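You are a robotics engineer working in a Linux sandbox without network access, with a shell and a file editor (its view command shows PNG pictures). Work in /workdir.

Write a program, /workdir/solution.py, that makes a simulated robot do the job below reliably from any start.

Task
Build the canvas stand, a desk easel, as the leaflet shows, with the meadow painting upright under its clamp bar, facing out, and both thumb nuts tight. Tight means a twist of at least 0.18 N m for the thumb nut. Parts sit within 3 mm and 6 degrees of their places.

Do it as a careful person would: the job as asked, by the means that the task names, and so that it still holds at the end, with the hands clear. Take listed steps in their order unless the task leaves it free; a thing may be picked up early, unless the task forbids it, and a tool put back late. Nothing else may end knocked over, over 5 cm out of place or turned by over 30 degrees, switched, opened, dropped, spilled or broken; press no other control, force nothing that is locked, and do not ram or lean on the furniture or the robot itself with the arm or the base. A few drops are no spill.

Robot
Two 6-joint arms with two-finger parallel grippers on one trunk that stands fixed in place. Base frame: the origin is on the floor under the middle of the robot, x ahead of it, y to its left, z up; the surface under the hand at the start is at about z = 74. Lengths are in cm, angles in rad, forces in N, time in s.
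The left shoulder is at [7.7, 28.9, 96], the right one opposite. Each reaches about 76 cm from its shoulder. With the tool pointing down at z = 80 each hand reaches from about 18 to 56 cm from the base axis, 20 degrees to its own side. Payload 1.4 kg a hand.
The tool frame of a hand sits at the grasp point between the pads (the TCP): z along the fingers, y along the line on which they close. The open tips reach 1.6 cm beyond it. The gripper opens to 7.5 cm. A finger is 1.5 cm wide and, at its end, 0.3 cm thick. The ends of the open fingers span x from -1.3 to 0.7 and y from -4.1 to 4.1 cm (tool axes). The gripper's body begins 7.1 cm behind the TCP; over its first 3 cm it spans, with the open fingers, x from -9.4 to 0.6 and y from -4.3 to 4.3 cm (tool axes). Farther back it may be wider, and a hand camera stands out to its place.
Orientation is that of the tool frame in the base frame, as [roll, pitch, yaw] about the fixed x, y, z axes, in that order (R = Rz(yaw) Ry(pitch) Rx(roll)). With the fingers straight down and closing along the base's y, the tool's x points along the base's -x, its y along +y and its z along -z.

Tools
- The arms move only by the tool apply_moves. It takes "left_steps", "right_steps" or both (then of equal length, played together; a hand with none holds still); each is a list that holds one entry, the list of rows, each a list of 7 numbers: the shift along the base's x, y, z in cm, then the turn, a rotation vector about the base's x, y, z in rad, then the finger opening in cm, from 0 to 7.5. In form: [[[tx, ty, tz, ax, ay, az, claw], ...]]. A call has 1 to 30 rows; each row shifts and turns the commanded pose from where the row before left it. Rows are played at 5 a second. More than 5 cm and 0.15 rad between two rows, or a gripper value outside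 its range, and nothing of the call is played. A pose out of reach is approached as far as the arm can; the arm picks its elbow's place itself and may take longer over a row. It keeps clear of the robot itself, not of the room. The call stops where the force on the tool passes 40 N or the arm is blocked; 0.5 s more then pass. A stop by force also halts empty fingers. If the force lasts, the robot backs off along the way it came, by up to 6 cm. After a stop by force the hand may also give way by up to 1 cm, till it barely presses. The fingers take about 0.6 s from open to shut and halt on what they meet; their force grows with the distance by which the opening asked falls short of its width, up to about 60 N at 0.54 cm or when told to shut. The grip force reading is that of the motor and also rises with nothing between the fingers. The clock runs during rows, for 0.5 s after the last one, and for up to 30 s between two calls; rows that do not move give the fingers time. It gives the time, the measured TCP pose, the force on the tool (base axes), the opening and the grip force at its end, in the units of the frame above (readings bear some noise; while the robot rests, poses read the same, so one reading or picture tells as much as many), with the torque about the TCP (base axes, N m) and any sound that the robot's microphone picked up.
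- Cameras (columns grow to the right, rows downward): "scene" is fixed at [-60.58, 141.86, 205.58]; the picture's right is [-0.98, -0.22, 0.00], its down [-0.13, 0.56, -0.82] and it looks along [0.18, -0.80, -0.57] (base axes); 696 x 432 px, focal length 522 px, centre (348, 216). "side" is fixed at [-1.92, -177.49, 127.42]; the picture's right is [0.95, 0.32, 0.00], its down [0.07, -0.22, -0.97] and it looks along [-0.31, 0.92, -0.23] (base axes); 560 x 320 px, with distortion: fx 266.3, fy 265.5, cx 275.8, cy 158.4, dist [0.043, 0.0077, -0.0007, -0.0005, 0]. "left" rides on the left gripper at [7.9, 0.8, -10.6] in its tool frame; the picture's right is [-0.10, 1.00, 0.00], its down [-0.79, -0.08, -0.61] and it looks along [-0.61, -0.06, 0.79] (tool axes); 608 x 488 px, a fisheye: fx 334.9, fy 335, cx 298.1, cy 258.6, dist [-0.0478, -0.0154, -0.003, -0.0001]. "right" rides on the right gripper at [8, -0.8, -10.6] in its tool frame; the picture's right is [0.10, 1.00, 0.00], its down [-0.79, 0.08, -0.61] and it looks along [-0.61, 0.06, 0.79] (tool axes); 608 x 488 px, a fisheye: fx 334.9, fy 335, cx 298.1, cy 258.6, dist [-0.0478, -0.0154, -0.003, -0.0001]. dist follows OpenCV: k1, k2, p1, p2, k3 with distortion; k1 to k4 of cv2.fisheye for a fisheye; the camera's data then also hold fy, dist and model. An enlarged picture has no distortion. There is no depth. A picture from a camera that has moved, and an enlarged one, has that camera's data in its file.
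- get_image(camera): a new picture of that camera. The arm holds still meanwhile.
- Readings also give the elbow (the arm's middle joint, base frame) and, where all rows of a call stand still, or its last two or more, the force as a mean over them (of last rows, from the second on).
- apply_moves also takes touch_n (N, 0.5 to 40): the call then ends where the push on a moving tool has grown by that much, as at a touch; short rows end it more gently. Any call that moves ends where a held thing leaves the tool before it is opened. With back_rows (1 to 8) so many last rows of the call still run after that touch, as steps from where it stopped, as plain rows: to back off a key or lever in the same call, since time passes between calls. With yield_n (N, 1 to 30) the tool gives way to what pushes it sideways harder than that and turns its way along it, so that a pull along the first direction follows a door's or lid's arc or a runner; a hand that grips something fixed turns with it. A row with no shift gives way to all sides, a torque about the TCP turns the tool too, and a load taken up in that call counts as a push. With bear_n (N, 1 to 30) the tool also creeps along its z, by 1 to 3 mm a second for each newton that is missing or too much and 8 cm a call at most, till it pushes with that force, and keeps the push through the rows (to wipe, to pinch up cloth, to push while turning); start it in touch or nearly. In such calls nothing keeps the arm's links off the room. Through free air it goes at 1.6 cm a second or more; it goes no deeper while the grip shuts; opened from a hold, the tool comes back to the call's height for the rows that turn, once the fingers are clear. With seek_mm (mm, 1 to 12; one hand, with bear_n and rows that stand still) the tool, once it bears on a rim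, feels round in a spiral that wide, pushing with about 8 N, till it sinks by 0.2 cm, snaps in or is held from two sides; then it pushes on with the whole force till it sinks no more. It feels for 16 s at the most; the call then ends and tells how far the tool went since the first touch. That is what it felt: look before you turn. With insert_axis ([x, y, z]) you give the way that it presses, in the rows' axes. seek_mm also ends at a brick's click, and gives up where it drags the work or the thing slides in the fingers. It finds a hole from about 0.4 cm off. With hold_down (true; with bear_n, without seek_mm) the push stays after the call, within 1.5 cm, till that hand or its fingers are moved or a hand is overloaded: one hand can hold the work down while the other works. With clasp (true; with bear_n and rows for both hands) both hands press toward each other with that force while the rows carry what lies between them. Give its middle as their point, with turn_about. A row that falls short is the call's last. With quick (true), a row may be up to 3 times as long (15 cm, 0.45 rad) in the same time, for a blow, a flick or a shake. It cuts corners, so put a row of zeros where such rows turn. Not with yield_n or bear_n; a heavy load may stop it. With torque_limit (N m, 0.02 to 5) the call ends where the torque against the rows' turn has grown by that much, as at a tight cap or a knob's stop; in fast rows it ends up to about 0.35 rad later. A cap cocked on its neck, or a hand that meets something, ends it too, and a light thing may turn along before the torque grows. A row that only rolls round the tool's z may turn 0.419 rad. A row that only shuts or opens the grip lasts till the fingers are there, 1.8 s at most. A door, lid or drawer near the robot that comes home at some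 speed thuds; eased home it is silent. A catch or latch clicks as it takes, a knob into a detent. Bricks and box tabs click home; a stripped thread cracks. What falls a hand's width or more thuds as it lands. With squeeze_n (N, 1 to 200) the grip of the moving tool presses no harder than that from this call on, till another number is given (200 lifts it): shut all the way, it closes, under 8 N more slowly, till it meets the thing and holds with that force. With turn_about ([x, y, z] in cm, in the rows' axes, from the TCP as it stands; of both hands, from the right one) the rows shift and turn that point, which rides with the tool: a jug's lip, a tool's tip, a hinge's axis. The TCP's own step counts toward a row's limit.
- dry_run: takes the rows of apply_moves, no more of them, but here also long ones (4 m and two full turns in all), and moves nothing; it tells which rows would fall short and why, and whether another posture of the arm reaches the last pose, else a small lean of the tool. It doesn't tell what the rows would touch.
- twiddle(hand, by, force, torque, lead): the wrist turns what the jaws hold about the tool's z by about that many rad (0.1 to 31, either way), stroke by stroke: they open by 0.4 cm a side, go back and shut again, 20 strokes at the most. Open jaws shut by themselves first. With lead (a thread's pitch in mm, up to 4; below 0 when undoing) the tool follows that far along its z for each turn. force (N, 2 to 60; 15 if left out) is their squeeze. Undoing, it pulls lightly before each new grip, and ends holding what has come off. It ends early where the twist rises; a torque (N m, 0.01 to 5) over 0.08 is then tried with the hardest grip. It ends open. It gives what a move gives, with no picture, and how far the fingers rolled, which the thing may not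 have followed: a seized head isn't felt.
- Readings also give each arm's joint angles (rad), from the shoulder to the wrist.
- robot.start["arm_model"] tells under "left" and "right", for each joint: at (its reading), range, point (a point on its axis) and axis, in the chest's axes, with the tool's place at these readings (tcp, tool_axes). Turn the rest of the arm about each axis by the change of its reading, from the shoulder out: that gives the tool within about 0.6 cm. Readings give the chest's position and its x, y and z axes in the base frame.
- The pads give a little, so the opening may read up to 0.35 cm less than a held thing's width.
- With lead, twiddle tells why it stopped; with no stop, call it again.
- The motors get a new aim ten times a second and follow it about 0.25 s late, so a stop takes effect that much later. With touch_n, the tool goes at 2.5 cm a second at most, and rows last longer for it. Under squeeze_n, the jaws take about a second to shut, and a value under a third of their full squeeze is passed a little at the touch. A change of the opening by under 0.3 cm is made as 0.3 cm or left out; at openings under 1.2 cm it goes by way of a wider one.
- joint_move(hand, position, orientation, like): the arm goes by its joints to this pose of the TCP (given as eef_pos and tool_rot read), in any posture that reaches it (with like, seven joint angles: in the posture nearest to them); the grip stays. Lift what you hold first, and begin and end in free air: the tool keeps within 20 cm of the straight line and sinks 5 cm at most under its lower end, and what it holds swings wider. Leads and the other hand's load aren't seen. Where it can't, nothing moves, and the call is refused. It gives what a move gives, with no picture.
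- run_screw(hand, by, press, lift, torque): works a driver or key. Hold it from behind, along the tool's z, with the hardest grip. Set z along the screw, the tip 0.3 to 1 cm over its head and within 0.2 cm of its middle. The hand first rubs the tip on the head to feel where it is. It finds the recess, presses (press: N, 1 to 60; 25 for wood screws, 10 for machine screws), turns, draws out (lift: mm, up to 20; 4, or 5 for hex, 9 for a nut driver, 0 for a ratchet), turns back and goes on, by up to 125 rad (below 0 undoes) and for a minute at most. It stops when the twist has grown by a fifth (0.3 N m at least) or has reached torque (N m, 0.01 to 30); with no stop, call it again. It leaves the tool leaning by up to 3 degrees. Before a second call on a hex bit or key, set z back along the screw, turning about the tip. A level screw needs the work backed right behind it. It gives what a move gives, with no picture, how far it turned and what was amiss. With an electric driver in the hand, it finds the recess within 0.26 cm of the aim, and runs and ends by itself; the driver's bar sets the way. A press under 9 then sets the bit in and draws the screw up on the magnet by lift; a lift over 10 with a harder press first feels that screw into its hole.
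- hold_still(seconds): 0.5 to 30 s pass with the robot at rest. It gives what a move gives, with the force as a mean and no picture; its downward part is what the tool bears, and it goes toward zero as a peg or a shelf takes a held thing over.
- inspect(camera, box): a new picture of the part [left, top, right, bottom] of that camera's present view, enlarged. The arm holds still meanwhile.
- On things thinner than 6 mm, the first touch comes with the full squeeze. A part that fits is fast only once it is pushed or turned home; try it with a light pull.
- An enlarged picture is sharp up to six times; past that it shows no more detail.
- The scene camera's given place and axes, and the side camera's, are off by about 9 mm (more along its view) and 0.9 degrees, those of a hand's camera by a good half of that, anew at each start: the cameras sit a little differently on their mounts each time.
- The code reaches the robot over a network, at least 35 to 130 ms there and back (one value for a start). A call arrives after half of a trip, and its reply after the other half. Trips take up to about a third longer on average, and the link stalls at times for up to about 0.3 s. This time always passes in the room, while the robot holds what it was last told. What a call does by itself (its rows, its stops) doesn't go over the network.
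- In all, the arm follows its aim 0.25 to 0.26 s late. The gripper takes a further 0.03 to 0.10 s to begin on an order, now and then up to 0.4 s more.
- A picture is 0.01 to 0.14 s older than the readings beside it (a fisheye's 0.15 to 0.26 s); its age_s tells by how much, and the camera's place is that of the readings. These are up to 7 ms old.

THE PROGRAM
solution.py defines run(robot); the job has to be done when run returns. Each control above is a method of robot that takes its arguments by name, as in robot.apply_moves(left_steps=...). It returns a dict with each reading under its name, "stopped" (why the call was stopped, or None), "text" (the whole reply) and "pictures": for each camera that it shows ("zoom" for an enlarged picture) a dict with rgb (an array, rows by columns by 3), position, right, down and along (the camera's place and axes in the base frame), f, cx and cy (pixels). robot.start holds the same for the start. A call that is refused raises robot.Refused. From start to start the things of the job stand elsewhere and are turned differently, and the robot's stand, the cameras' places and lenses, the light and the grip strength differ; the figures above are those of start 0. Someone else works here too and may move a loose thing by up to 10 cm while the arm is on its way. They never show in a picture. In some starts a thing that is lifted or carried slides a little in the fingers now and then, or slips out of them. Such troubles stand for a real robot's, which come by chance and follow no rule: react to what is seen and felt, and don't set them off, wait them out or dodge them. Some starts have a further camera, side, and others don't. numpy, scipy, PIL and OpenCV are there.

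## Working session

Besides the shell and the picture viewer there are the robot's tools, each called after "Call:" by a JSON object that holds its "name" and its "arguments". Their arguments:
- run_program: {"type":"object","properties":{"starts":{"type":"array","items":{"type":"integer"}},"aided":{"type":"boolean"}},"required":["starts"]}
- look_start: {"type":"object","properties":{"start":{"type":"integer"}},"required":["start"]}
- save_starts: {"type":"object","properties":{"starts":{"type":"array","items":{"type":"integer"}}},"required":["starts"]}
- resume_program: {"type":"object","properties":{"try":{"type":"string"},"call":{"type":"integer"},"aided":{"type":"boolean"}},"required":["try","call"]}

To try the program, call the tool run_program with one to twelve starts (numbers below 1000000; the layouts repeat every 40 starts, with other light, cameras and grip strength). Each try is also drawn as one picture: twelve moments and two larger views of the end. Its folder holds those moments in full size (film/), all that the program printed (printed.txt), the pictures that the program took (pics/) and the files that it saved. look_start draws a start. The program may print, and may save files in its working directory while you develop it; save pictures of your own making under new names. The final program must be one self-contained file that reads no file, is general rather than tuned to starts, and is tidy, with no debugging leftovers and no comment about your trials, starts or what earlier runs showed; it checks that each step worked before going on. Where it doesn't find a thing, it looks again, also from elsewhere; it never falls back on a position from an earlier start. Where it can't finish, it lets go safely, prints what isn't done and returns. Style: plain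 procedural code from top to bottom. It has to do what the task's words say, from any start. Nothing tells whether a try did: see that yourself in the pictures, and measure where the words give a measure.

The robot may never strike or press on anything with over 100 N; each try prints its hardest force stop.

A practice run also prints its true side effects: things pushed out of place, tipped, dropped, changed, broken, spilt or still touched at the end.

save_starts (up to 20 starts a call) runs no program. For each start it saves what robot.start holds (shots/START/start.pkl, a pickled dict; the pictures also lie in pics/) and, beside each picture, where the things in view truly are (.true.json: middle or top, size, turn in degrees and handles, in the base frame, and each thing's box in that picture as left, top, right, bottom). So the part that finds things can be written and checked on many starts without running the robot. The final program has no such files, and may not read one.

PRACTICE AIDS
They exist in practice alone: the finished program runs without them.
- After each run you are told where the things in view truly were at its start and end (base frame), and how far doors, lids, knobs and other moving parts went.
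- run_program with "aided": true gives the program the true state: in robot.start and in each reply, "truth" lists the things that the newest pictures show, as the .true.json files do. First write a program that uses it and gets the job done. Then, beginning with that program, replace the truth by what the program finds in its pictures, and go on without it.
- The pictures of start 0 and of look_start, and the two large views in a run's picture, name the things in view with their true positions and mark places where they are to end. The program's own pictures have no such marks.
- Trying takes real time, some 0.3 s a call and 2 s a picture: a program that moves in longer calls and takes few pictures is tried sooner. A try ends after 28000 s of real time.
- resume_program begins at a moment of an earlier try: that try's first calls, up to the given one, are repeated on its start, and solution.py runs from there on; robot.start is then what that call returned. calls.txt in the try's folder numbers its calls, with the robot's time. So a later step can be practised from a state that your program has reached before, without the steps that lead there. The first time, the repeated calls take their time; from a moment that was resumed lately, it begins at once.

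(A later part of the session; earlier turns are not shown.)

```bash
cd /workdir; cat src/0*.py src/1_*.py src/2_*.py src/3_*.py
```

```text
"""Build the canvas stand with the meadow painting in it.

The hand cameras find the parts by fitting their shapes to the pictures; the same fits calibrate
both arms.  A small planner picks arms, grasps and paths.  Every step is checked by sight or feel.
Lengths are in cm, angles in rad, forces in N; poses are 4 x 4 matrices and may come in stacks.
"""
from types import SimpleNamespace

import cv2
import numpy as np
from scipy.spatial.transform import Rotation

PI = np.pi
EYE = np.eye(4)
HANDS = ("left", "right")
OTHER = {"left": "right", "right": "left"}
SIDE = {"left": 1, "right": -1}
TABLE_Z = 74.0

S = SimpleNamespace()  # everything the program knows; filled by begin()


class Trouble(Exception):
    """A step did not work out; the text says what went wrong."""


# ------------------------------------------------------------------------------------ geometry

def length(v):
    return np.sqrt((np.asarray(v) ** 2).sum(-1))


def unit(v):
    return np.asarray(v) / (length(v)[..., None] + 1e-12)


def dot(a, b):
    return (a * b).sum(-1)


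def skew(v):
    return np.cross(np.eye(3), np.asarray(v)[..., None, :])


def nudge(step):
    """Pose from six numbers: a rotation vector and a shift."""
    step = np.asarray(step, float)
    angle = length(step[..., :3])[..., None, None]
    K = skew(unit(step[..., :3]))
    T = np.zeros(step.shape[:-1] + (4, 4))
    T[..., :3, :3] = np.eye(3) + np.sin(angle) * K + (1 - np.cos(angle)) * (K @ K)
    T[..., :3, 3] = step[..., 3:]
    T[..., 3, 3] = 1
    return T


def step_of(T):
    """The six numbers that nudge() turns into this pose."""
    turn = Rotation.from_matrix(T[..., :3, :3].reshape(-1, 3, 3)).as_rotvec()
    return np.concatenate([turn.reshape(T.shape[:-2] + (3,)), T[..., :3, 3]], -1)


def at(x=0.0, y=0.0, z=0.0):
    place = np.stack(np.broadcast_arrays(x, y, z), -1)
    T = np.tile(EYE, place.shape[:-1] + (1, 1))
    T[..., :3, 3] = place
    return T


def turn(axis, angle):
    """Rotation about the x, y or z axis (0, 1 or 2)."""
    i, j = (axis + 1) % 3, (axis + 2) % 3
    T = np.tile(EYE, np.shape(angle) + (1, 1))
    T[..., i, i] = T[..., j, j] = np.cos(angle)
    T[..., j, i] = np.sin(angle)
    T[..., i, j] = -T[..., j, i]
    return T


def inv(T):
    out = np.array(T)
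    out[..., :3, :3] = np.swapaxes(T[..., :3, :3], -1, -2)
    out[..., :3, 3] = -(out[..., :3, :3] @ T[..., :3, 3:])[..., 0]
    return out


def rotated(T, vectors):
    return vectors @ np.swapaxes(T[..., :3, :3], -1, -2)


def placed(T, points):
    return rotated(T, points) + T[..., None, :3, 3]


def adjoint(T):
    """Carries a small step from the axes of T to the axes that T is given in."""
    R = T[:3, :3]
    return np.block([[R, np.zeros((3, 3))], [skew(T[:3, 3]) @ R, R]])


def aimed(place, z, x):
    """Pose whose z points along z, with its x as near to x as can be."""
    place, z, x = np.broadcast_arrays(place, unit(z), x)
    x = unit(x - z * dot(x, z)[..., None])
    T = np.tile(EYE, z.shape[:-1] + (1, 1))
    T[..., :3, :] = np.stack([x, np.cross(z, x), z, place], -1)
    return T


def between(A, B, share):
    """Poses on the straight way from A to B."""
    return A @ nudge(np.multiply.outer(share, step_of(inv(A) @ B)))


def apart(A, B):
    """Distance and angle between poses."""
    step = step_of(inv(A) @ B)
    return length(step[..., 3:]), length(step[..., :3])


def grid(*ranges):
    """Every combination of the values, as one flat array for each range."""
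    return [a.ravel() for a in np.meshgrid(*ranges, indexing="ij")]


# ------------------------------------------------------------------------------------ the things

# Colours as (brightness, red over green, green over blue) in logarithms, relative to the table.
COLOURS = {
    "table": ((-0.15, 0.02, 0.03), (0.35, 0.06, 0.08)),
    "wood": ((0.10, 0.22, 0.41), (0.42, 0.065, 0.11)),
    "walnut": ((-0.62, 0.42, 0.33), (0.42, 0.10, 0.14)),
    "green": ((-0.35, -0.22, 0.25), (0.45, 0.08, 0.10)),
    "brass": ((-0.20, 0.26, 0.92), (0.55, 0.10, 0.21)),
    "meadow": ((-0.30, -0.17, 0.76), (0.45, 0.12, 0.23)),
    "sky": ((0.00, -0.20, -0.15), (0.40, 0.09, 0.09)),
    "paper": ((0.60, 0.04, 0.08), (0.25, 0.06, 0.08)),
    "dark": ((-1.30, 0.00, 0.00), (0.35, 0.10, 0.12)),
}
CLASSES = list(COLOURS) + ["pale", None]
ZERO = np.zeros(3)
X, Y, Z = np.eye(3)


def line(a, b, out, face, other=ZERO, radius=0.0, colour=None, gap=0.9):
    """Samples along an edge: centre, tangent, outward, the two face normals, radius, colour."""
    a, b = np.array(a, float), np.array(b, float)
    count = int(np.clip(length(b - a) / gap + 1, 2, 16))
    rim = min(0.25, 0.25 * length(b - a)) * unit(b - a)
    return [np.r_[p, unit(b - a), out, face, other, radius, CLASSES.index(colour)]
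            for p in np.linspace(a + rim, b - rim, count)]


def circle(centre, radius, face, outward, colour, round_off=0.0, count=20):
    """Samples round the outer (outward 1) or the inner (outward -1) rim of a flat face."""
    rows = []
    for a in np.arange(count) * 2 * PI / count:
        ray = np.array([np.cos(a), np.sin(a), 0])
        wall = ray if outward > 0 and not round_off else ZERO
        rows.append(np.r_[centre + radius * ray, np.cross(Z, ray), outward * ray, face, wall, round_off,
                          CLASSES.index(colour)])
    return rows


def moved(rows, T):
    rows = np.array(rows)
    vectors = rotated(T, rows[:, 3:15].reshape(-1, 3)).reshape(-1, 12)
    return list(np.hstack([placed(T, rows[:, :3]), vectors, rows[:, 15:]]))


def box(T, size, colour, bevel=0.03):
    half, rows = np.array(size) / 2, []
    for k, a, b in zip(*grid(range(3), (-1, 1), (-1, 1))):
        along, face, other = np.eye(3)[k], a * np.eye(3)[k - 1], b * np.eye(3)[k - 2]
        mid = (face + other) * (half - bevel)
        rows += line(mid - along * half, mid + along * half, unit(face + other), face, other, bevel, colour)
    return SimpleNamespace(pose=T, half=half, corner=0.0, rows=moved(rows, T))


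def drum(low, high, radius, colour):
    rows = circle(high * Z, radius, Z, 1, colour) + circle(low * Z, radius, -Z, 1, colour)
    if radius < 0.5:
        rows = []
    for face, other in ((X, Y), (Y, -X), (-X, -Y), (-Y, X)):
        rows += line(low * Z, high * Z, unit(face + other), face, other, radius, colour, 0.5)
    half = np.array([radius, radius, (high - low) / 2])
    return SimpleNamespace(pose=at(z=(low + high) / 2), half=half, corner=radius, rows=rows)


def square_hole(T, wide, deep, colour, face=Z):
    rows = []
    for out, along in ((X, Y), (-X, Y), (Y, X), (-Y, X)):
        half = np.array([wide, deep, 0]) / 2
        rows += line((-out - along) * half, (-out + along) * half, out, face, colour=colour, gap=0.5)
    return moved(rows, T)


def depth_to(poses, half, corner, points):
    """Signed distance of points (..., n, 3) from each of k solids, as (..., k, n)."""
    local = np.abs(placed(inv(poses), points[..., None, :, :])) - half[:, None]
    a, b = local[..., 0] + corner[:, None], local[..., 1] + corner[:, None]
    flat = np.hypot(np.maximum(a, 0), np.maximum(b, 0)) + np.minimum(np.maximum(a, b), 0) - corner[:, None]
    tall = local[..., 2]
    return np.hypot(np.maximum(flat, 0), np.maximum(tall, 0)) + np.minimum(np.maximum(flat, tall), 0)


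def shape(solids, marks=(), lies=(EYE,), twins=(EYE,), flip=None):
    """A rigid thing.  lies: the ways it can rest on the table, the usual one first;
    twins: the turns that leave it unchanged; flip: a turn that leaves it looking much the same."""
    form = SimpleNamespace(poses=np.array([s.pose for s in solids]), half=np.array([s.half for s in solids]),
                           corner=np.array([s.corner for s in solids]), twins=np.array(twins), flip=flip)
    rows = np.array([row for s in solids for row in s.rows])
    tips = rows[:, :3] + rows[:, 15:16] * unit(rows[:, 9:12] + rows[:, 12:15])
    form.skin = tips
    for k in (9, 12):
        beyond = tips + 0.2 * rows[:, k:k + 3] - 0.1 * rows[:, 21 - k:24 - k]
        keep = depth_to(form.poses, form.half, form.corner, beyond).min(0) > 0
        rows, tips = rows[keep], tips[keep]
    rows = np.vstack([rows, *marks])
    form.centre, form.tangent, form.out, form.face, form.other = rows[:, :15].reshape(-1, 5, 3).swapaxes(0, 1)
    form.radius, form.colour = rows[:, 15], rows[:, 16].astype(int)
    form.middle = (form.skin.min(0) + form.skin.max(0)) / 2
    form.reach = length(form.skin - form.middle).max()
    form.lies = []
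    for way in lies:
        middle = rotated(way, form.middle)
        form.lies.append(at(-middle[0], -middle[1], TABLE_Z - rotated(way, form.skin)[:, 2].min()) @ way)
    return form


def bar(size, offset, hole, colour, extra=(), **traits):
    """A cross bar; its origin is on the underside, midway between the two holes."""
    marks = []
    for x, (z, face) in ((x, top) for x in (-6, 6) for top in ((size[2], Z), (0, -Z))):
        if len(hole) == 2:
            marks += square_hole(at(x, 0, z), *hole, colour, face)
        else:
            marks += circle(np.array([x, 0, z]), hole[0] / 2, face, -1, colour, count=10)
    return shape([box(at(0, offset, size[2] / 2), size, colour), *extra], marks, **traits)


LEAN = np.radians(10)
RISE = at(0, 2.7, 6.2) @ turn(0, -LEAN)  # midway between the socket mouths, z along the uprights
RING = at(7.5, -5.68, 2.0)
REST_FLOOR = 0.8  # the painting stands this high in its rest
HALF_TURN = turn(2, PI)
ROLLS = turn(0, np.array([0, PI, PI / 2, -PI / 2]))
SPINS = turn(2, np.arange(24) * PI / 12)
LEAFLET_SHEET = at(0, -9.5, 0.2) @ turn(0, -PI / 6)


def finger_outline():
    """The edges of the open fingers that the hand's own camera sees against the table."""
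    outer = ((0.54, 0.37, 1.35), (0.56, 0.62, -0.1), (0.58, 0.78, -1.15), (0.6, 1.33, -2.55), (0.63, 2.26, -4.85))
    inner = ((-1.17, 0.07, 1.1), (-1.5, 0.02, 0.45), (-2.85, 0.08, -1.2), (-4.2, 0.18, -2.6))
    rows = []
    for side in (-1, 1):
        for corners, out in ((outer, side * Y), (inner, -side * Y)):
            corners = (np.array(corners) + 3.75 * Y) * (1, side, 1)
            for a, b in zip(corners, corners[1:]):
                rows += line(a, b, out, X, colour="dark", gap=0.3)
        rows += line((0.52, 3.8 * side, 1.5), (0.52, 4.05 * side, 1.5), Z, X, colour="dark")
    return rows


def all_shapes():
    sockets = [box(RISE @ at(x, 0, -2.3), (3.6, 2.7, 4.6), "wood", 0.08) for x in (-6, 6)]
    mouths = square_hole(RISE @ at(-6), 2.08, 1.28, "wood") + square_hole(RISE @ at(6), 2.08, 1.28, "wood")
    ring = [row for way in (1, -1) for row in circle(RING[:3, 3] + 0.3 * Z, 2.25, Z, way, "brass", 0.25)]
    # A long outward vector marks a soft border: it is judged by its colours and not fitted as an edge.
    scenery = (line((-8, -0.8, 7.3), (8, -0.8, 7.3), 5 * Z, -Y, colour="meadow", gap=1.5)
               + line((-8, -0.8, 13), (3, -0.8, 13), 4 * Z, -Y, colour="sky", gap=1.5)
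               + line((-9, -0.8, 1), (-9, -0.8, 6), -1.5 * X, -Y, colour="meadow", gap=0.6)
               + line((9, -0.8, 1), (9, -0.8, 6), 1.5 * X, -Y, colour="meadow", gap=0.6))
    return {
        "base": shape([box(at(z=1), (22, 17, 2), "wood", 0.15), *sockets], mouths + ring, flip=HALF_TURN),
        "upright": shape([box(at(z=6), (2, 1.2, 12), "wood", 0.08), box(at(z=16.35), (1.4, 1.2, 8.7), "wood", 0.08),
                          drum(20.7, 23.1, 0.3, None)], lies=[turn(0, -PI / 2), turn(1, PI / 2)],
                         twins=(EYE, HALF_TURN), flip=at(z=20.7) @ turn(0, PI)),
        "ledge": bar((20, 5.2, 1.4), -1.3, (2.08, 1.28), "walnut", lies=ROLLS, flip=at(y=-2.6) @ HALF_TURN,
                     extra=[box(at(0, -3.58, 1.75), (20, 0.64, 0.7), "walnut", 0.1)]),
        "back rail": bar((15.6, 2.7, 1.8), 0, (1.48, 1.28), "wood", lies=ROLLS[[0, 2]],
                         twins=(EYE, HALF_TURN)),
        "clamp bar": bar((15.6, 5.1, 2.0), -1.2, (1.48, 1.28), "green", lies=ROLLS, flip=at(y=-2.4) @ HALF_TURN),
        "head rail": bar((15.6, 2.4, 1.2), 0, (0.8,), "walnut", lies=ROLLS[[0, 2]], twins=(EYE, HALF_TURN)),
        "nut": shape([drum(0.4, 1.4, 1.3, "brass"), drum(0, 0.4, 0.8, "brass")],
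                     circle(1.4 * Z, 0.33, Z, -1, None, count=8) + circle(ZERO, 0.33, -Z, -1, None, count=8),
                     lies=ROLLS[:3], twins=SPINS),
        "cup": shape([drum(0, 4.2, 1.85, "pale")], circle(4.2 * Z, 1.52, Z, -1, "pale"), lies=ROLLS[:3], twins=SPINS),
        "painting": shape([box(at(z=6.5), (18, 1.6, 13), None, 0.05)], scenery, lies=ROLLS[[0, 3, 2]]),
        "rest": shape([box(at(z=0.4), (12, 6, 0.8), "wood", 0.12)]
                      + [box(at(0, y, 1.8), (11, 1.0, 2), "wood", 0.12) for y in (-1.4, 1.4)]),
        "fingers": shape([box(at(-4.4, 0, -8.1), (10, 10, 2), None)], finger_outline()),
        "leaflet": shape([box(LEAFLET_SHEET @ at(0, 0.2, 15.05), (42, 0.4, 30.1), "paper")]),
    }


SHAPES = all_shapes()
KINDS = {"leaflet": "leaflet", "base": "base", "painting": "painting", "rest": "rest", "ledge": "ledge",
         "clamp bar": "clamp bar", "upright 1": "upright", "upright 2": "upright", "back rail": "back rail",
         "head rail": "head rail", "cup": "cup", "nut 1": "nut", "nut 2": "nut"}

SOCKET_DEPTH = 3.6
SHOULDER, NECK, STUD = np.array([12, 20.7, 23.1]) - SOCKET_DEPTH  # the steps of an upright, over its socket
PIVOT = at(z=-SOCKET_DEPTH / 2)
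LEANING = RISE @ PIVOT @ turn(0, -0.033) @ inv(PIVOT)  # the uprights sink back as far as their sockets allow
# Where each part ends up on the base, and the heights over that place at which it meets a closer fit.
SEATS = {
    "upright 1": (RISE @ at(-6, 0, -SOCKET_DEPTH), [SOCKET_DEPTH]),
    "upright 2": (RISE @ at(6, 0, -SOCKET_DEPTH), [SOCKET_DEPTH]),
    "ledge": (RISE, [STUD, NECK, SHOULDER]),
    "back rail": (LEANING @ at(z=SHOULDER), [STUD - SHOULDER, NECK - SHOULDER]),
    "painting": (RISE @ at(0, -2.2, 1.4), [0.7]),
    "clamp bar": (LEANING @ at(z=13.8), [STUD - 13.8, NECK - 13.8]),
    "head rail": (LEANING @ at(z=NECK), [STUD - NECK]),
    "nut 1": (LEANING @ at(-6, 0, NECK + 1.2), [STUD - NECK - 1.2]),
    "nut 2": (LEANING @ at(6, 0, NECK + 1.2), [STUD - NECK - 1.2]),
    "cup": (RING, [0.6]),
}


# ------------------------------------------------------------------------------------ the arms

JOINT_AXES = (2, 1, 1, 1, 2, 0)
LINKS = (EYE, at(2, 0, 0), at(0, 0, 26.4) @ turn(1, -PI / 2), at(24.5, 0, 6), at(7.4, 0, 0), EYE)
FLANGE = at(16.63, 0, -4.4) @ turn(1, PI / 2)
UPPER_ARM, FOREARM, ELBOW_BEND = 26.4, np.hypot(24.5, 6), np.arctan2(6, 24.5)
JOINT_LOW = np.array([-2.0, -1.536, 0.035, -1.536, -1.536, -2.059])
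JOINT_HIGH = np.array([2.0, 2.059, 3.054, 1.536, 1.536, 2.059])


def arm_frames(root, joints):
    """The frames of the six joints and of the tool."""
    frames, T = [], root
    for k, axis in enumerate(JOINT_AXES):
        T = T @ LINKS[k] @ turn(axis, joints[..., k])
        frames.append(T)
    return frames + [T @ FLANGE]


def arm_joints(root, T):
    """Joint angles for tool poses, and how far the wrist stays short of a stretched arm."""
    T = inv(root) @ T @ inv(FLANGE)
    wrist = T[..., :3, 3]
    yaw = np.arctan2(wrist[..., 1], wrist[..., 0])
    A = turn(2, -yaw) @ T
    pitch = np.arctan2(-A[..., 2, 0], A[..., 0, 0])
    out = A[..., 0, 3] - 2 - 7.4 * np.cos(pitch)
    up = wrist[..., 2] + 7.4 * np.sin(pitch)
    span = np.hypot(out, up)
    bend = np.arccos(np.clip((span ** 2 - UPPER_ARM ** 2 - FOREARM ** 2) / (2 * UPPER_ARM * FOREARM), -1, 1))
    shoulder = np.arctan2(out, up) - np.arctan2(FOREARM * np.sin(bend), UPPER_ARM + FOREARM * np.cos(bend))
    elbow = bend + ELBOW_BEND
    joints = [yaw, shoulder, elbow, pitch - shoulder - elbow + PI / 2,
              np.arcsin(np.clip(A[..., 1, 0], -1, 1)), np.arctan2(-A[..., 1, 2], A[..., 1, 1])]
    return np.stack(joints, -1), UPPER_ARM + FOREARM - span


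def read_joints(reply, hand):
    q, s = reply[hand + "_joint angles"], -SIDE[hand]
    return np.array([s * q[0], q[1], q[3], q[4], s * (PI / 2 - q[5]), s * q[6]])


def hand_balls():
    """Balls (centre, radius, finger side) that fill the gripper, in the tool's axes."""
    balls = []
    for z, back, radius in ((1.42, -1.2, 0.17), (0.6, -1.6, 0.24), (-0.3, -2.2, 0.33), (-1.3, -3.1, 0.45),
                            (-2.5, -4.2, 0.63), (-3.7, -5.4, 0.85), (-5.0, -6.7, 1.1), (-6.2, -8.0, 1.25)):
        for x, side in zip(*grid(np.linspace(back + radius, 0.6 - radius, 3 if z > 0 else 4), (-1, 1))):
            balls.append((x, side * radius, z, radius, side))
    balls += [(x, y, -8.2, 1.3, 0) for x, y in zip(*grid(np.linspace(-8.2, -0.6, 4), np.linspace(-4, 4, 4)))]
    balls += [(-4.4, 0, z, 3.2, 0) for z in (-11.5, -15)]
    balls += [(x, 0, -12, 0.7, 0) for x in (0, 1.5, 3, 4.5, 6)] + [(8.4, 0, -11.3, 1.9, 0)]
    return np.array(balls)


HAND_BALLS = hand_balls()
PAD = np.array([-0.35, 0, 0.9])  # the middle of the pads' tips
ARM_BALLS = ((1, 0, 0, 4.5), (1, 0, 7, 3.8), (1, 0, 13, 3.8), (1, 0, 20, 3.8), (2, 0, 0, 4.5), (2, 4, 6, 3.8),
             (2, 9, 6, 3.3), (2, 14, 6, 3.3), (2, 19, 6, 3.3), (3, 0, 0, 4.0), (3, 4, 4, 3.5), (4, 0, 0, 3.3),
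             (4, 0, 4.5, 3.3), (4, 0, 8, 3.3))  # joint, x, z, radius
BALL_RADII = np.r_[HAND_BALLS[:, 3], [ball[3] for ball in ARM_BALLS]]


def gripper_points(opening):
    return HAND_BALLS[:, :3] + np.multiply.outer(np.asarray(opening) / 2, HAND_BALLS[:, 4:] * Y)


def ball_centres(hand, joints, opening):
    """Where the balls of a whole arm are at these true joint angles."""
    frames = arm_frames(true_root(hand), joints)
    links = [placed(frames[k], np.array([[x, 0, z]], float)) for k, x, z, _ in ARM_BALLS]
    return np.concatenate([placed(frames[-1], gripper_points(opening))] + links, -2)

cat: 'src/0*.py': No such file or directory
```

```bash
cd /workdir; cat src/4_*.py src/5_*.py
```

```text
# ------------------------------------------------------------------------------------ what is where
# One Kalman filter holds the errors of both arms and the poses of all things.  An arm has six rows of
# six: joint offsets, errors of its root and its flange, sag under weight, camera mount, passing drift.

ARM_SLOT = {"left": slice(0, 36), "right": slice(36, 72)}
SLOT = {name: slice(72 + 6 * k, 78 + 6 * k) for k, name in enumerate(KINDS)}
STATE = 72 + 6 * len(KINDS)
DRIFT = np.array([0.0015, 0.0015, 0.002, 0.003, 0.003, 0.003])
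SAG = np.array([0, 0.5, 0.7, 9, 6, 0]) * 1e-4
ARM_SPREAD = np.r_[[0.04] * 6, [0.015] * 3, [0.4] * 3, [0.01] * 3, [0.15] * 3,
                   0, 1e-4, 1.5e-4, 5e-4, 5e-4, 8e-4, [0.008] * 3, 0.3, 0.35, 0.6, DRIFT]


def spread(angles, shifts, axes=EYE):
    """Covariance of a pose from its spreads about and along the given axes."""
    A = np.kron(np.eye(2), axes[:3, :3])
    return A @ np.diag(np.r_[np.broadcast_to(angles, 3), np.broadcast_to(shifts, 3)] ** 2) @ A.T


def shifted(covariance, T):
    """A covariance given in the axes of T, in the axes that T is given in."""
    return adjoint(T) @ covariance @ adjoint(T).T


def table_spread(T, angle, shift):
    """Covariance, in its own axes, of a thing that lies on the table."""
    return spread((0.002, 0.002, angle), (shift, shift, 0.02), inv(T))


def note_joints(hand, joints):
    """Take a new joint reading; the drift fades as the arm moves."""
    arm = S.arm[hand]
    change = np.abs(joints - arm.joints).max()
    keep = np.exp(-change / 0.15) * (0.85 if change > 0 else 1)
    drift = np.arange(STATE)[ARM_SLOT[hand]][30:]
    S.x[drift] *= keep
    S.P[drift] *= keep
    S.P[:, drift] *= keep
    S.P[drift, drift] += (1 - keep ** 2) * DRIFT ** 2
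    frames = arm_frames(arm.root, joints)
    masses = ((2, frames[2][:3, 3]), (3, frames[3][:3, 3]), (6, (frames[6] @ at(-3, 0, -12))[:3, 3]))
    arm.joints = joints
    arm.lever = np.array([sum(np.cross(place - frames[k][:3, 3], -Z) @ frames[k][:3, axis]
                              for link, place in masses if link > k) for k, axis in enumerate(JOINT_AXES)])


def true_root(hand):
    return S.arm[hand].root @ nudge(S.x[ARM_SLOT[hand]][6:12])


def true_joints(hand, x=None):
    offsets, _, _, sag, _, drift = (S.x if x is None else x)[ARM_SLOT[hand]].reshape(6, 6)
    return S.arm[hand].joints + offsets + (SAG + sag) * S.arm[hand].lever + drift


def chain(name, x):
    """World pose of a hand or thing in state x, and how it shifts and turns with that state."""
    if name == "table":
        return EYE, np.zeros((6, STATE))
    if name in HANDS:
        errors = x[ARM_SLOT[name]].reshape(6, 6)
        root = S.arm[name].root @ nudge(errors[1])
        frames = arm_frames(root, true_joints(name, x))
        T = frames[-1] @ nudge(errors[2])
        axes = np.stack([adjoint(F)[:, axis] for F, axis in zip(frames, JOINT_AXES)], 1)
        J = np.zeros((6, STATE))
        J[:, ARM_SLOT[name]] = np.hstack([axes, adjoint(root), adjoint(T), axes * S.arm[name].lever,
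                                          np.zeros((6, 6)), axes])
        return T, J
    thing = S.things[name]
    T, J = chain(thing.parent, x)
    T = T @ thing.pose @ nudge(x[SLOT[name]])
    J[:, SLOT[name]] += adjoint(T)
    return T, J


def camera_chain(hand, x):
    T, J = chain(hand, x)
    mount = np.arange(STATE)[ARM_SLOT[hand]][24:30]
    T = T @ S.arm[hand].mount @ nudge(x[mount])
    J[:, mount] += adjoint(T)
    return T, J


def where(name):
    return chain(name, S.x)[0]


def form_of(name):
    return SHAPES[KINDS.get(name, "fingers")]


def middle_of(name):
    return placed(where(name), form_of(name).middle[None])[0]


def put(name, parent, T, covariance):
    """Start the belief about a thing anew: it is at world pose T and moves with its parent."""
    S.things[name] = SimpleNamespace(parent=parent, pose=inv(where(parent)) @ T, firm=False, trust=2)
    slot = SLOT[name]
    S.x[slot] = S.P[slot] = S.P[:, slot] = 0
    S.P[slot, slot] = covariance


def loosen(name, covariance):
    S.P[SLOT[name], SLOT[name]] += covariance
    S.things[name].firm = False


def retwin(name, twin):
    """Describe a symmetric thing by another of its equal poses."""
    S.things[name].pose = S.things[name].pose @ twin
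    A, slot = adjoint(inv(twin)), SLOT[name]
    S.P[slot] = A @ S.P[slot]
    S.P[:, slot] = S.P[:, slot] @ A.T


def forget(name):
    S.last_seen[name] = middle_of(name)
    del S.things[name]


def commit(x, P):
    S.x, S.P = x.copy(), (P + P.T) / 2
    for name, thing in S.things.items():
        thing.pose = thing.pose @ nudge(S.x[SLOT[name]])
        S.x[SLOT[name]] = 0


def children(parent):
    return [name for name, thing in S.things.items() if thing.parent == parent]


# ------------------------------------------------------------------------------------ pictures

GOOD = 0.45  # a thing counts as seen when this share of its outline is found
OPPONENTS = np.array([[0.2, 0.3, 0.1], [1.0, -1.0, 0.0], [0.4, 0.4, -0.8]], np.float32)


def project(lens, points):
    x, y, z = np.moveaxis(points, -1, 0)
    if lens.get("model") == "fisheye":
        off = np.hypot(x, y) + 1e-9
        angle = np.minimum(np.arctan2(off, z), 1.45)
        gain = angle * np.polyval([*lens["dist"][::-1], 1], angle * angle) / off
    else:
        gain = 1 / np.maximum(z, 1e-3)
    return np.stack([lens["f"] * gain * x + lens["cx"], lens.get("fy", lens["f"]) * gain * y + lens["cy"]], -1) - 0.5


def rays(lens, pixels):
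    """Directions, in the camera's axes, of the pixels of a fisheye picture."""
    flat = (pixels + 0.5 - (lens["cx"], lens["cy"])) / lens["f"]
    angle = length(flat)
    for _ in range(8):
        angle = np.minimum(length(flat) / np.polyval([*lens["dist"][::-1], 1], angle * angle), 1.45)
    return np.concatenate([np.sin(angle)[..., None] * unit(flat), np.cos(angle)[..., None]], -1)


def sample(image, pixels):
    u, v = np.moveaxis(pixels.astype(np.float32), -1, 0)
    return cv2.remap(image, u, v, cv2.INTER_LINEAR, borderMode=cv2.BORDER_REPLICATE)


def cell(pic, pixels):
    """Row and column of the pixels, held inside the picture."""
    rows, columns = pic.cover.shape
    return (np.clip(pixels[..., 1] + 0.5, 0, rows - 1).astype(int),
            np.clip(pixels[..., 0] + 0.5, 0, columns - 1).astype(int))


def robot_cover(lens, camera):
    """For each pixel the distance from which on the robot or the picture's border hides things."""
    rows, columns = lens["rgb"].shape[:2]
    cover = np.full((rows, columns), 1e3, np.float32)
    centres = np.vstack([ball_centres(h, true_joints(h), S.arm[h].opening) for h in HANDS])
    centres, radii = placed(inv(camera), centres), np.tile(BALL_RADII, 2) + 0.3
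    spots = project(lens, centres)
    sizes = length(project(lens, centres + radii[:, None] * unit(np.cross(centres, Z + 0.01 * X))) - spots)
    for k in np.argsort(-length(centres)):
        if centres[k, 2] > radii[k] and np.abs(spots[k]).max() < 5000:
            cv2.circle(cover, tuple(spots[k].astype(int)), int(min(sizes[k], 3000)),
                       float(length(centres[k]) - radii[k] / 2), -1)
    cv2.rectangle(cover, (0, 0), (columns - 1, rows - 1), 0, 6)
    if lens.get("model") == "fisheye":
        v, u = np.ogrid[:rows, :columns]
        cover[np.hypot(u - lens["cx"], v - lens["cy"]) > 0.95 * lens["f"]] = 0
    return cover


def table_grey(lens, camera, tones):
    """The commonest colour where the middle of the table must be."""
    x, y = grid(np.arange(38, 62, 0.5), np.arange(-45, 45, 0.5))
    pixels = project(lens, placed(inv(camera), np.stack([x, y, TABLE_Z + 0 * x], -1)))
    pixels = pixels[(np.abs(pixels - (304, 160)) < (270, 150)).all(1)]
    found = sample(tones, pixels[None])[0]
    found = found[found[:, 0] > np.percentile(found[:, 0], 25)][::3]
    alike = length(found[:, None, 1:] - found[None, :, 1:]) < 0.07
    plain = np.exp(-(found[:, 2] / 0.6) ** 2)
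    return np.median(found[alike[np.argmax(alike.sum(1) * plain)]], 0)


def prepare(hand, lens):
    """A picture with all that the searches and fits need of it."""
    arm, camera = S.arm[hand], camera_chain(hand, S.x)[0]
    zoom = 1.0 if lens.get("model") == "fisheye" else float(np.clip(lens["f"] / 335, 1, 2.5))
    rgb = lens["rgb"].astype(np.float32)
    logs = np.log(cv2.GaussianBlur(rgb, (0, 0), 1.0 * zoom) + 6)
    tones = np.dstack([logs[..., 1], logs[..., 0] - logs[..., 1], logs[..., 1] - logs[..., 2]])
    if arm.grey is None:
        arm.grey = table_grey(lens, camera, tones)
    tones -= arm.grey
    odds = np.stack([np.exp(-0.5 * (((tones - np.float32(mean)) / np.float32(width)) ** 2).sum(-1))
                     for mean, width in COLOURS.values()])
    odds /= odds.sum(0) + 0.004
    ridge = tones[..., 0] - cv2.GaussianBlur(tones[..., 0], (0, 0), 5 * zoom)
    pale = np.clip(ridge / 0.12, 0, 1) * (odds[0] + odds[CLASSES.index("paper")])
    balance = np.exp([-arm.grey[1], 0, arm.grey[2]]).astype(np.float32)
    return SimpleNamespace(hand=hand, lens=lens, zoom=zoom, cover=robot_cover(lens, camera),
                           odds=np.concatenate([odds, pale[None], np.full_like(pale, 0.5)[None]]),
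                           image=(cv2.GaussianBlur(rgb, (0, 0), 0.6 * zoom) * balance) @ OPPONENTS.T)


def outline(form, T, pick):
    """For poses T in the camera's axes: which edge samples show, whether on the silhouette, and their
    places and outward directions in the thing's axes."""
    view = unit(inv(T)[:, None, :3, 3] - form.centre[pick])
    first, second = dot(view, form.face[pick]) > 0, dot(view, form.other[pick]) > 0
    pose, k = np.nonzero((first != second) | (first & (form.radius[pick] < 0.2) & (len(T) == 1)))
    rim, view, k = (first != second)[pose, k], view[pose, k], pick[k]
    across = unit(np.cross(form.tangent[k], view))
    across *= np.sign(dot(across, form.out[k]) + 1e-9)[:, None]
    points = form.centre[k] + form.radius[k, None] * np.where(rim[:, None], across, form.out[k])
    return pose, k, rim, points, across


def contrast(pic, form, T, stride=1):
    """How well each pose lays the thing's silhouette on a patch of its colour, and the samples in view."""
    pose, k, rim, points, across = outline(form, T, np.nonzero(form.colour < len(CLASSES) - 1)[0][::stride])
    pose, k, points, across = pose[rim], k[rim], points[rim], across[rim] * length(form.out[k[rim]])[:, None]
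    R = T[pose, :3, :3]
    points, across = (R @ points[..., None])[..., 0] + T[pose, :3, 3], (R @ across[..., None])[..., 0]
    inner, outer = cell(pic, project(pic.lens, points - 0.22 * across)), cell(pic, project(pic.lens, points + 0.45 * across))
    shown = (np.minimum(pic.cover[inner], pic.cover[outer]) > length(points)) & (points[:, 2] > 0)
    colour = form.colour[k]
    value = pic.odds[(colour, *inner)] * (1 - pic.odds[(colour, *outer)]) * (0.6 + 0.4 * pic.odds[(0, *outer)])
    count = np.bincount(pose, shown, len(T))
    return np.bincount(pose, value * shown, len(T)) / (count + 0.3 * (np.bincount(pose, None, len(T)) - count) + 1), count


def scenery(x):
    """All solids of the known things, in the world."""
    names = list(S.things)
    return (np.concatenate([chain(n, x)[0] @ form_of(n).poses for n in names]),
            np.concatenate([form_of(n).half - 0.3 * form_of(n).corner[:, None] * (1, 1, 0) for n in names]))


def hidden(solids, eye, points):
    """Which points lie behind a solid, seen from the eye."""
    poses, half = inv(solids[0]), np.maximum(solids[1][:, None] - 0.06, 0.01)
    start = placed(poses, eye[None])
    way = placed(poses, points) - start + 1e-9
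    near, far = (-half - start) / way, (half - start) / way
    enter, leave = np.minimum(near, far).max(-1), np.maximum(near, far).min(-1)
    return ((enter < leave) & (enter < 1) & (leave > 0)).any(0)


def find_edges(pic, name, x, span, solids):
    """Look across each visible edge sample for the edge in the picture, up to span pixels off."""
    form, T, camera = form_of(name), chain(name, x)[0], camera_chain(pic.hand, x)[0]
    pick = np.nonzero((length(form.out) < 1.1) & ((name in KINDS) | (form.colour < len(CLASSES) - 1)))[0]
    _, k, rim, points, across = outline(form, (inv(camera) @ T)[None], pick)
    seen = placed(inv(camera) @ T, points)
    pixels = project(pic.lens, seen)
    shown = seen[:, 2] > 1
    if name in KINDS:
        shown &= pic.cover[cell(pic, pixels)] > length(seen)
        shown[shown] = ~hidden(solids, camera[:3, 3], placed(T, (points + 0.05 * across)[shown]))
    if (shown & rim).sum() < 6:
        return None
    share = shown[rim].mean()
    k, rim, points, across, seen, pixels = (a[shown] for a in (k, rim, points, across, seen, pixels))
    along = unit(project(pic.lens, seen + 0.01 * rotated(inv(camera) @ T, form.tangent[k])) - pixels)
    normal = along[:, ::-1] * (1, -1)
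    normal *= np.sign(dot(normal, project(pic.lens, seen + 0.01 * rotated(inv(camera) @ T, across)) - pixels))[:, None]
    offsets = np.arange(-span - 1, span + 1.1, 0.5)
    track = pixels[:, None] + pic.zoom * offsets[:, None] * normal[:, None]
    profile = sum(sample(pic.image, track + pic.zoom * aside * along[:, None]) for aside in (-1.5, 0, 1.5)) / 3
    slope = length(profile[:, 2:] - profile[:, :-2]) / (profile[..., :1].mean(1) + 15)
    colour, reach = form.colour[k, None], 2 * pic.zoom * normal[:, None]
    agree = pic.odds[(colour, *cell(pic, track - reach))] * (1 - 0.7 * pic.odds[(colour, *cell(pic, track + reach))])
    agree = np.where(rim[:, None], agree, 0.3)[:, 2:-2]
    peak = (slope[:, 1:-1] >= slope[:, 2:]) & (slope[:, 1:-1] > slope[:, :-2])
    score = peak * np.sqrt(slope[:, 1:-1]) * (0.25 + agree) * np.exp(-(offsets[2:-2] / span) ** 2)
    best, each = score.argmax(1), np.arange(len(k))
    before, top, after = (slope[each, best + d] for d in range(3))
    offset = offsets[best + 2] + 0.25 * (before - after) / np.minimum(before - 2 * top + after, -1e-9)
    weight = peak[each, best] * np.clip((top - 0.02) / 0.05, 0, 1) * np.where(rim, 1, 0.4)
    return SimpleNamespace(k=k, rim=rim, points=points, normal=normal, weight=weight, agree=agree[each, best],
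                           target=pixels + pic.zoom * offset[:, None] * normal, offset=offset, shown=share)


def relative_chain(pic, name, x):
    """A thing's pose in the camera's axes, and its step in its own axes for a change of the state."""
    T, J = chain(name, x)
    camera, K = camera_chain(pic.hand, x)
    return inv(camera) @ T, adjoint(inv(T)) @ (J - K)


def edge_information(pic, T, edges, softness, middle):
    """Normal equations of one thing's edge misfits for a step of that thing."""
    pixels = project(pic.lens, placed(T, edges.points))
    slopes = np.stack([dot(project(pic.lens, placed(T, edges.points + 1e-3 * e)) - pixels, edges.normal) / 1e-3
                       for e in np.eye(3)], 1)
    A, misfit = np.hstack([np.cross(edges.points, slopes), slopes]), dot(edges.target - pixels, edges.normal)
    noise = np.hypot(0.7 * pic.zoom, 0.04 * length(slopes))
    weight = edges.weight / noise ** 2 / (1 + (misfit / (softness * noise)) ** 2) ** 2
    info, pull = A.T @ (A * weight[:, None]), A.T @ (weight * misfit)
    blunt = np.linalg.inv(np.eye(6) + info @ shifted(spread(0.002, 0.02), at(*middle)))
    return blunt @ info, blunt @ pull


def fit(pic, names, x, spans=(7, 5, 3, 2, 2)):
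    """Adjust the state so that the things' edges lie on the picture's.  Returns the state, its
    covariance, and for each thing in view the share of its silhouette that was found."""
    P, found = S.P, {}
    for span in spans:
        solids = scenery(x) if S.things else None
        found = {name: find_edges(pic, name, x, span, solids) for name in names}
        found = {name: edges for name, edges in found.items() if edges is not None}
        for softness in (0.8 * span, 0.4 * span + 0.7) if found else ():
            H, info, pull = [], np.zeros((6 * len(found),) * 2), []
            for k, (name, edges) in enumerate(found.items()):
                T, J = relative_chain(pic, name, x)
                info[6 * k:6 * k + 6, 6 * k:6 * k + 6], b = edge_information(pic, T, edges, softness, form_of(name).middle)
                H.append(J)
                pull.append(b)
            H = np.vstack(H)
            gain = S.P @ H.T @ np.linalg.inv(np.eye(len(H)) + info @ H @ S.P @ H.T)
            step = S.x - x + gain @ (np.concatenate(pull) + info @ H @ (x - S.x))
            x = x + step / max(1, np.abs((H @ step).reshape(-1, 6) / (0.1, 0.1, 0.1, 2, 2, 2)).max())
            P = S.P - gain @ info @ H @ S.P
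    return x, P, {name: support(edges) for name, edges in found.items()}


def support(edges):
    good = (np.abs(edges.offset) < 1.3) * edges.weight * np.clip(edges.agree / 0.15, 0, 1)
    return good[edges.rim].sum() / (edges.rim.sum() + 2)


def explore(pic, names, P, x):
    """Random search, within the covariance P, for the state that best lays the things on their colours."""
    values, axes = np.linalg.eigh(P)
    root = (axes * np.sqrt(np.maximum(values, 0))).T
    chains = [(form_of(name), *relative_chain(pic, name, x)) for name in names]
    elite = np.zeros((1, STATE))
    for scale in (1.3, 0.6, 0.3, 0.15, 0.07):
        trials = elite[S.random.integers(len(elite), size=700)] + scale * S.random.normal(size=(700, STATE)) @ root
        trials = np.vstack([elite, trials])
        score = 0
        for form, T, J in chains:
            poses = nudge(trials @ (adjoint(T) @ J).T) @ T if len(names) > 1 else T @ nudge(trials @ J.T)
            score = score + contrast(pic, form, poses, 3 if len(names) > 1 else 1)[0] * np.sqrt(form.reach)
        elite = trials[np.argsort(-score)[:int(2 + 10 * scale)]]
    return x + elite[0]


def doubt(pic, name, P):
    """By how many pixels the thing may be off in the picture."""
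    T, J = relative_chain(pic, name, S.x)
    form = form_of(name)
    points = form.skin[::7]
    G = np.concatenate([-skew(points), np.tile(np.eye(3), (len(points), 1, 1))], -1) @ J
    return 335 * np.mean(np.sqrt(dot(G @ P, G).sum(-1)) / length(placed(T, points)))


def shown_share(pic, name):
    """The share of a thing's outline that should show in the picture."""
    edges = find_edges(pic, name, S.x, 2, scenery(S.x))
    return 0 if edges is None else edges.shown


def track(pic, names, need=GOOD):
    """Fit some things together and take over what those with enough support tell."""
    start = S.x
    if names and np.median([doubt(pic, name, S.P) for name in names]) > 4.5:
        start = explore(pic, names, S.P, S.x)
    x, P, shares = fit(pic, names, start)
    good = [name for name in shares if shares[name] > need]
    if good and len(good) < len(shares):
        x, P, _ = fit(pic, good, start)
    if good:
        commit(x, P)
    for name in good:
        S.things[name].firm = True
    return shares


def slack(name):
    """Covariance of what may have happened to a thing unseen."""
    if S.things[name].parent in HANDS:
        return shifted(spread((0.01, 0.15, 0.01), (0.5, 0.03, 0.5)), inv(S.things[name].pose) @ at(*PAD))
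    return table_spread(where(name), 0.12, 1.0)


def absorb(pic):
    """Bring the belief in line with a picture.  Returns the support of each thing that should show."""
    names = [name for name in KINDS if name in S.things and shown_share(pic, name)]
    groups = {name: [part for part in [name] + children(name) if part in names]
              for name in S.things if S.things[name].parent != "base"}
    shares = track(pic, [part for name, group in groups.items() if S.things[name].firm for part in group])
    for name, group in groups.items():
        if group and not S.things[name].firm:
            shares.update(track(pic, group))
        if name in shares and max(shares.get(part, 0) for part in group) < GOOD and shown_share(pic, name) > 0.35:
            before, firm = S.P.copy(), S.things[name].firm
            loosen(name, slack(name))
            second = track(pic, group, 0.65)
            if S.things[name].firm:
                shares.update(second)
            else:
                S.P, S.things[name].firm = before, firm
    return shares


def claimed(pic, names):
    """Mask of the pixels that these things fill."""
    mask, camera = np.zeros(pic.cover.shape, np.uint8), inv(camera_chain(pic.hand, S.x)[0])
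    for name in names:
        form = form_of(name)
        for T, half in zip(camera @ where(name) @ form.poses, form.half):
            cuts = [np.linspace(-h, h, int(h / 4) + 2) for h in half + 0.1]
            for a, b, c in zip(*grid(*(range(len(cut) - 1) for cut in cuts))):
                corners = placed(T, np.stack(grid(cuts[0][a:a + 2], cuts[1][b:b + 2], cuts[2][c:c + 2]), -1))
                if corners[:, 2].min() > 1:
                    cv2.fillConvexPoly(mask, cv2.convexHull(project(pic.lens, corners).astype(np.int32)), 1)
    return mask > 0


def likeliest(pic, name, ways):
    """Score and pose on the table that best suit a thing which may lie anywhere in the picture."""
    form, camera = form_of(name), camera_chain(pic.hand, S.x)[0]
    colour = np.bincount(form.colour[form.colour < len(CLASSES) - 1]).argmax()
    taken = claimed(pic, set(S.things) - {name})
    pixels = np.argwhere((pic.odds[colour] > 0.5) & (pic.cover > 100) & ~taken)[:, ::-1]
    if len(pixels) < 10:
        return 0, None
    count = min(30000, 40 * len(pixels))
    sight = rotated(camera, rays(pic.lens, pixels[S.random.integers(len(pixels), size=count)].astype(float)))
    yaw = S.random.uniform(-PI, PI, count)
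    poses = turn(2, yaw / 5 - PI / 2 if name == "leaflet" else yaw) @ np.array(form.lies)[S.random.choice(ways, count)]
    poses[:, 2, 3] += REST_FLOOR * (name == "painting" and len(ways) == 1)
    anchors = (form.centre - 0.25 * form.out)[form.colour == colour]
    anchors = anchors[S.random.integers(len(anchors), size=(2, count))]
    anchors = anchors[0] + (anchors[1] - anchors[0]) * S.random.uniform(0, name not in ("cup", "painting"), (count, 1))
    anchors = placed(poses, anchors[:, None])[:, 0]
    spots = camera[:3, 3] + sight * ((anchors[:, 2] - camera[2, 3]) / np.minimum(sight[:, 2], -1e-3))[:, None] - anchors
    poses = (at(spots[:, 0], spots[:, 1]) @ poses)[(np.abs(spots[:, :2] - (55, 0)) < (40, 70)).all(1)]
    for keep, stride, jitter in ((150, 3, 0), (40, 2, 0.08), (20, 2, 0.04), (10, 1, 0.02), (1, 1, 0.01)):
        if not len(poses):
            return 0, None
        if jitter:
            poses = np.repeat(poses, 1500 // len(poses), 0)
            dx, dy, yaw = jitter * S.random.normal(size=(3, len(poses))) * (np.arange(len(poses)) % 10 > 0)
            middles = at(*placed(poses, form.middle[None])[:, 0].T)
            poses = middles @ at(dx * (2 + form.reach), dy * (2 + form.reach)) @ turn(2, yaw) @ inv(middles) @ poses
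        score = contrast(pic, form, inv(camera) @ poses, stride)[0]
        score *= ~taken[cell(pic, project(pic.lens, placed(inv(camera) @ poses, form.middle[None])[:, 0]))]
        order = np.argsort(-score)[:keep]
        poses, score = poses[order], score[order]
    return score[0], poses[0]


def settle(pic, name, T):
    """Fit a thing on the table, and its look-alike turn, from a rough pose; keep the better if it is good."""
    form, before, best = form_of(name), (S.x.copy(), S.P.copy(), dict(S.things)), None
    for guess in [T] + ([T @ form.flip] if form.flip is not None else []):
        put(name, "table", guess, table_spread(guess, 0.5, 10))
        x, P, shares = fit(pic, [name], S.x, (9, 7, 5, 3, 3, 2, 2))
        share = shares.get(name, 0)
        if best is None or share > best[0]:
            best = (share, x, P, S.things[name])
    S.x, S.P, S.things = before
    if best[0] > 0.55:
        S.things[name] = best[3]
        best[3].firm, best[3].trust = True, 0
        commit(*best[1:3])
    return best[0]


def discover(pic, name, any_way=False):
    """Search the whole picture for a thing on the table."""
    score, T = likeliest(pic, name, range(len(form_of(name).lies) if any_way else 1))
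    share = settle(pic, name, T) if score > 0.25 else 0
    return score, share
```

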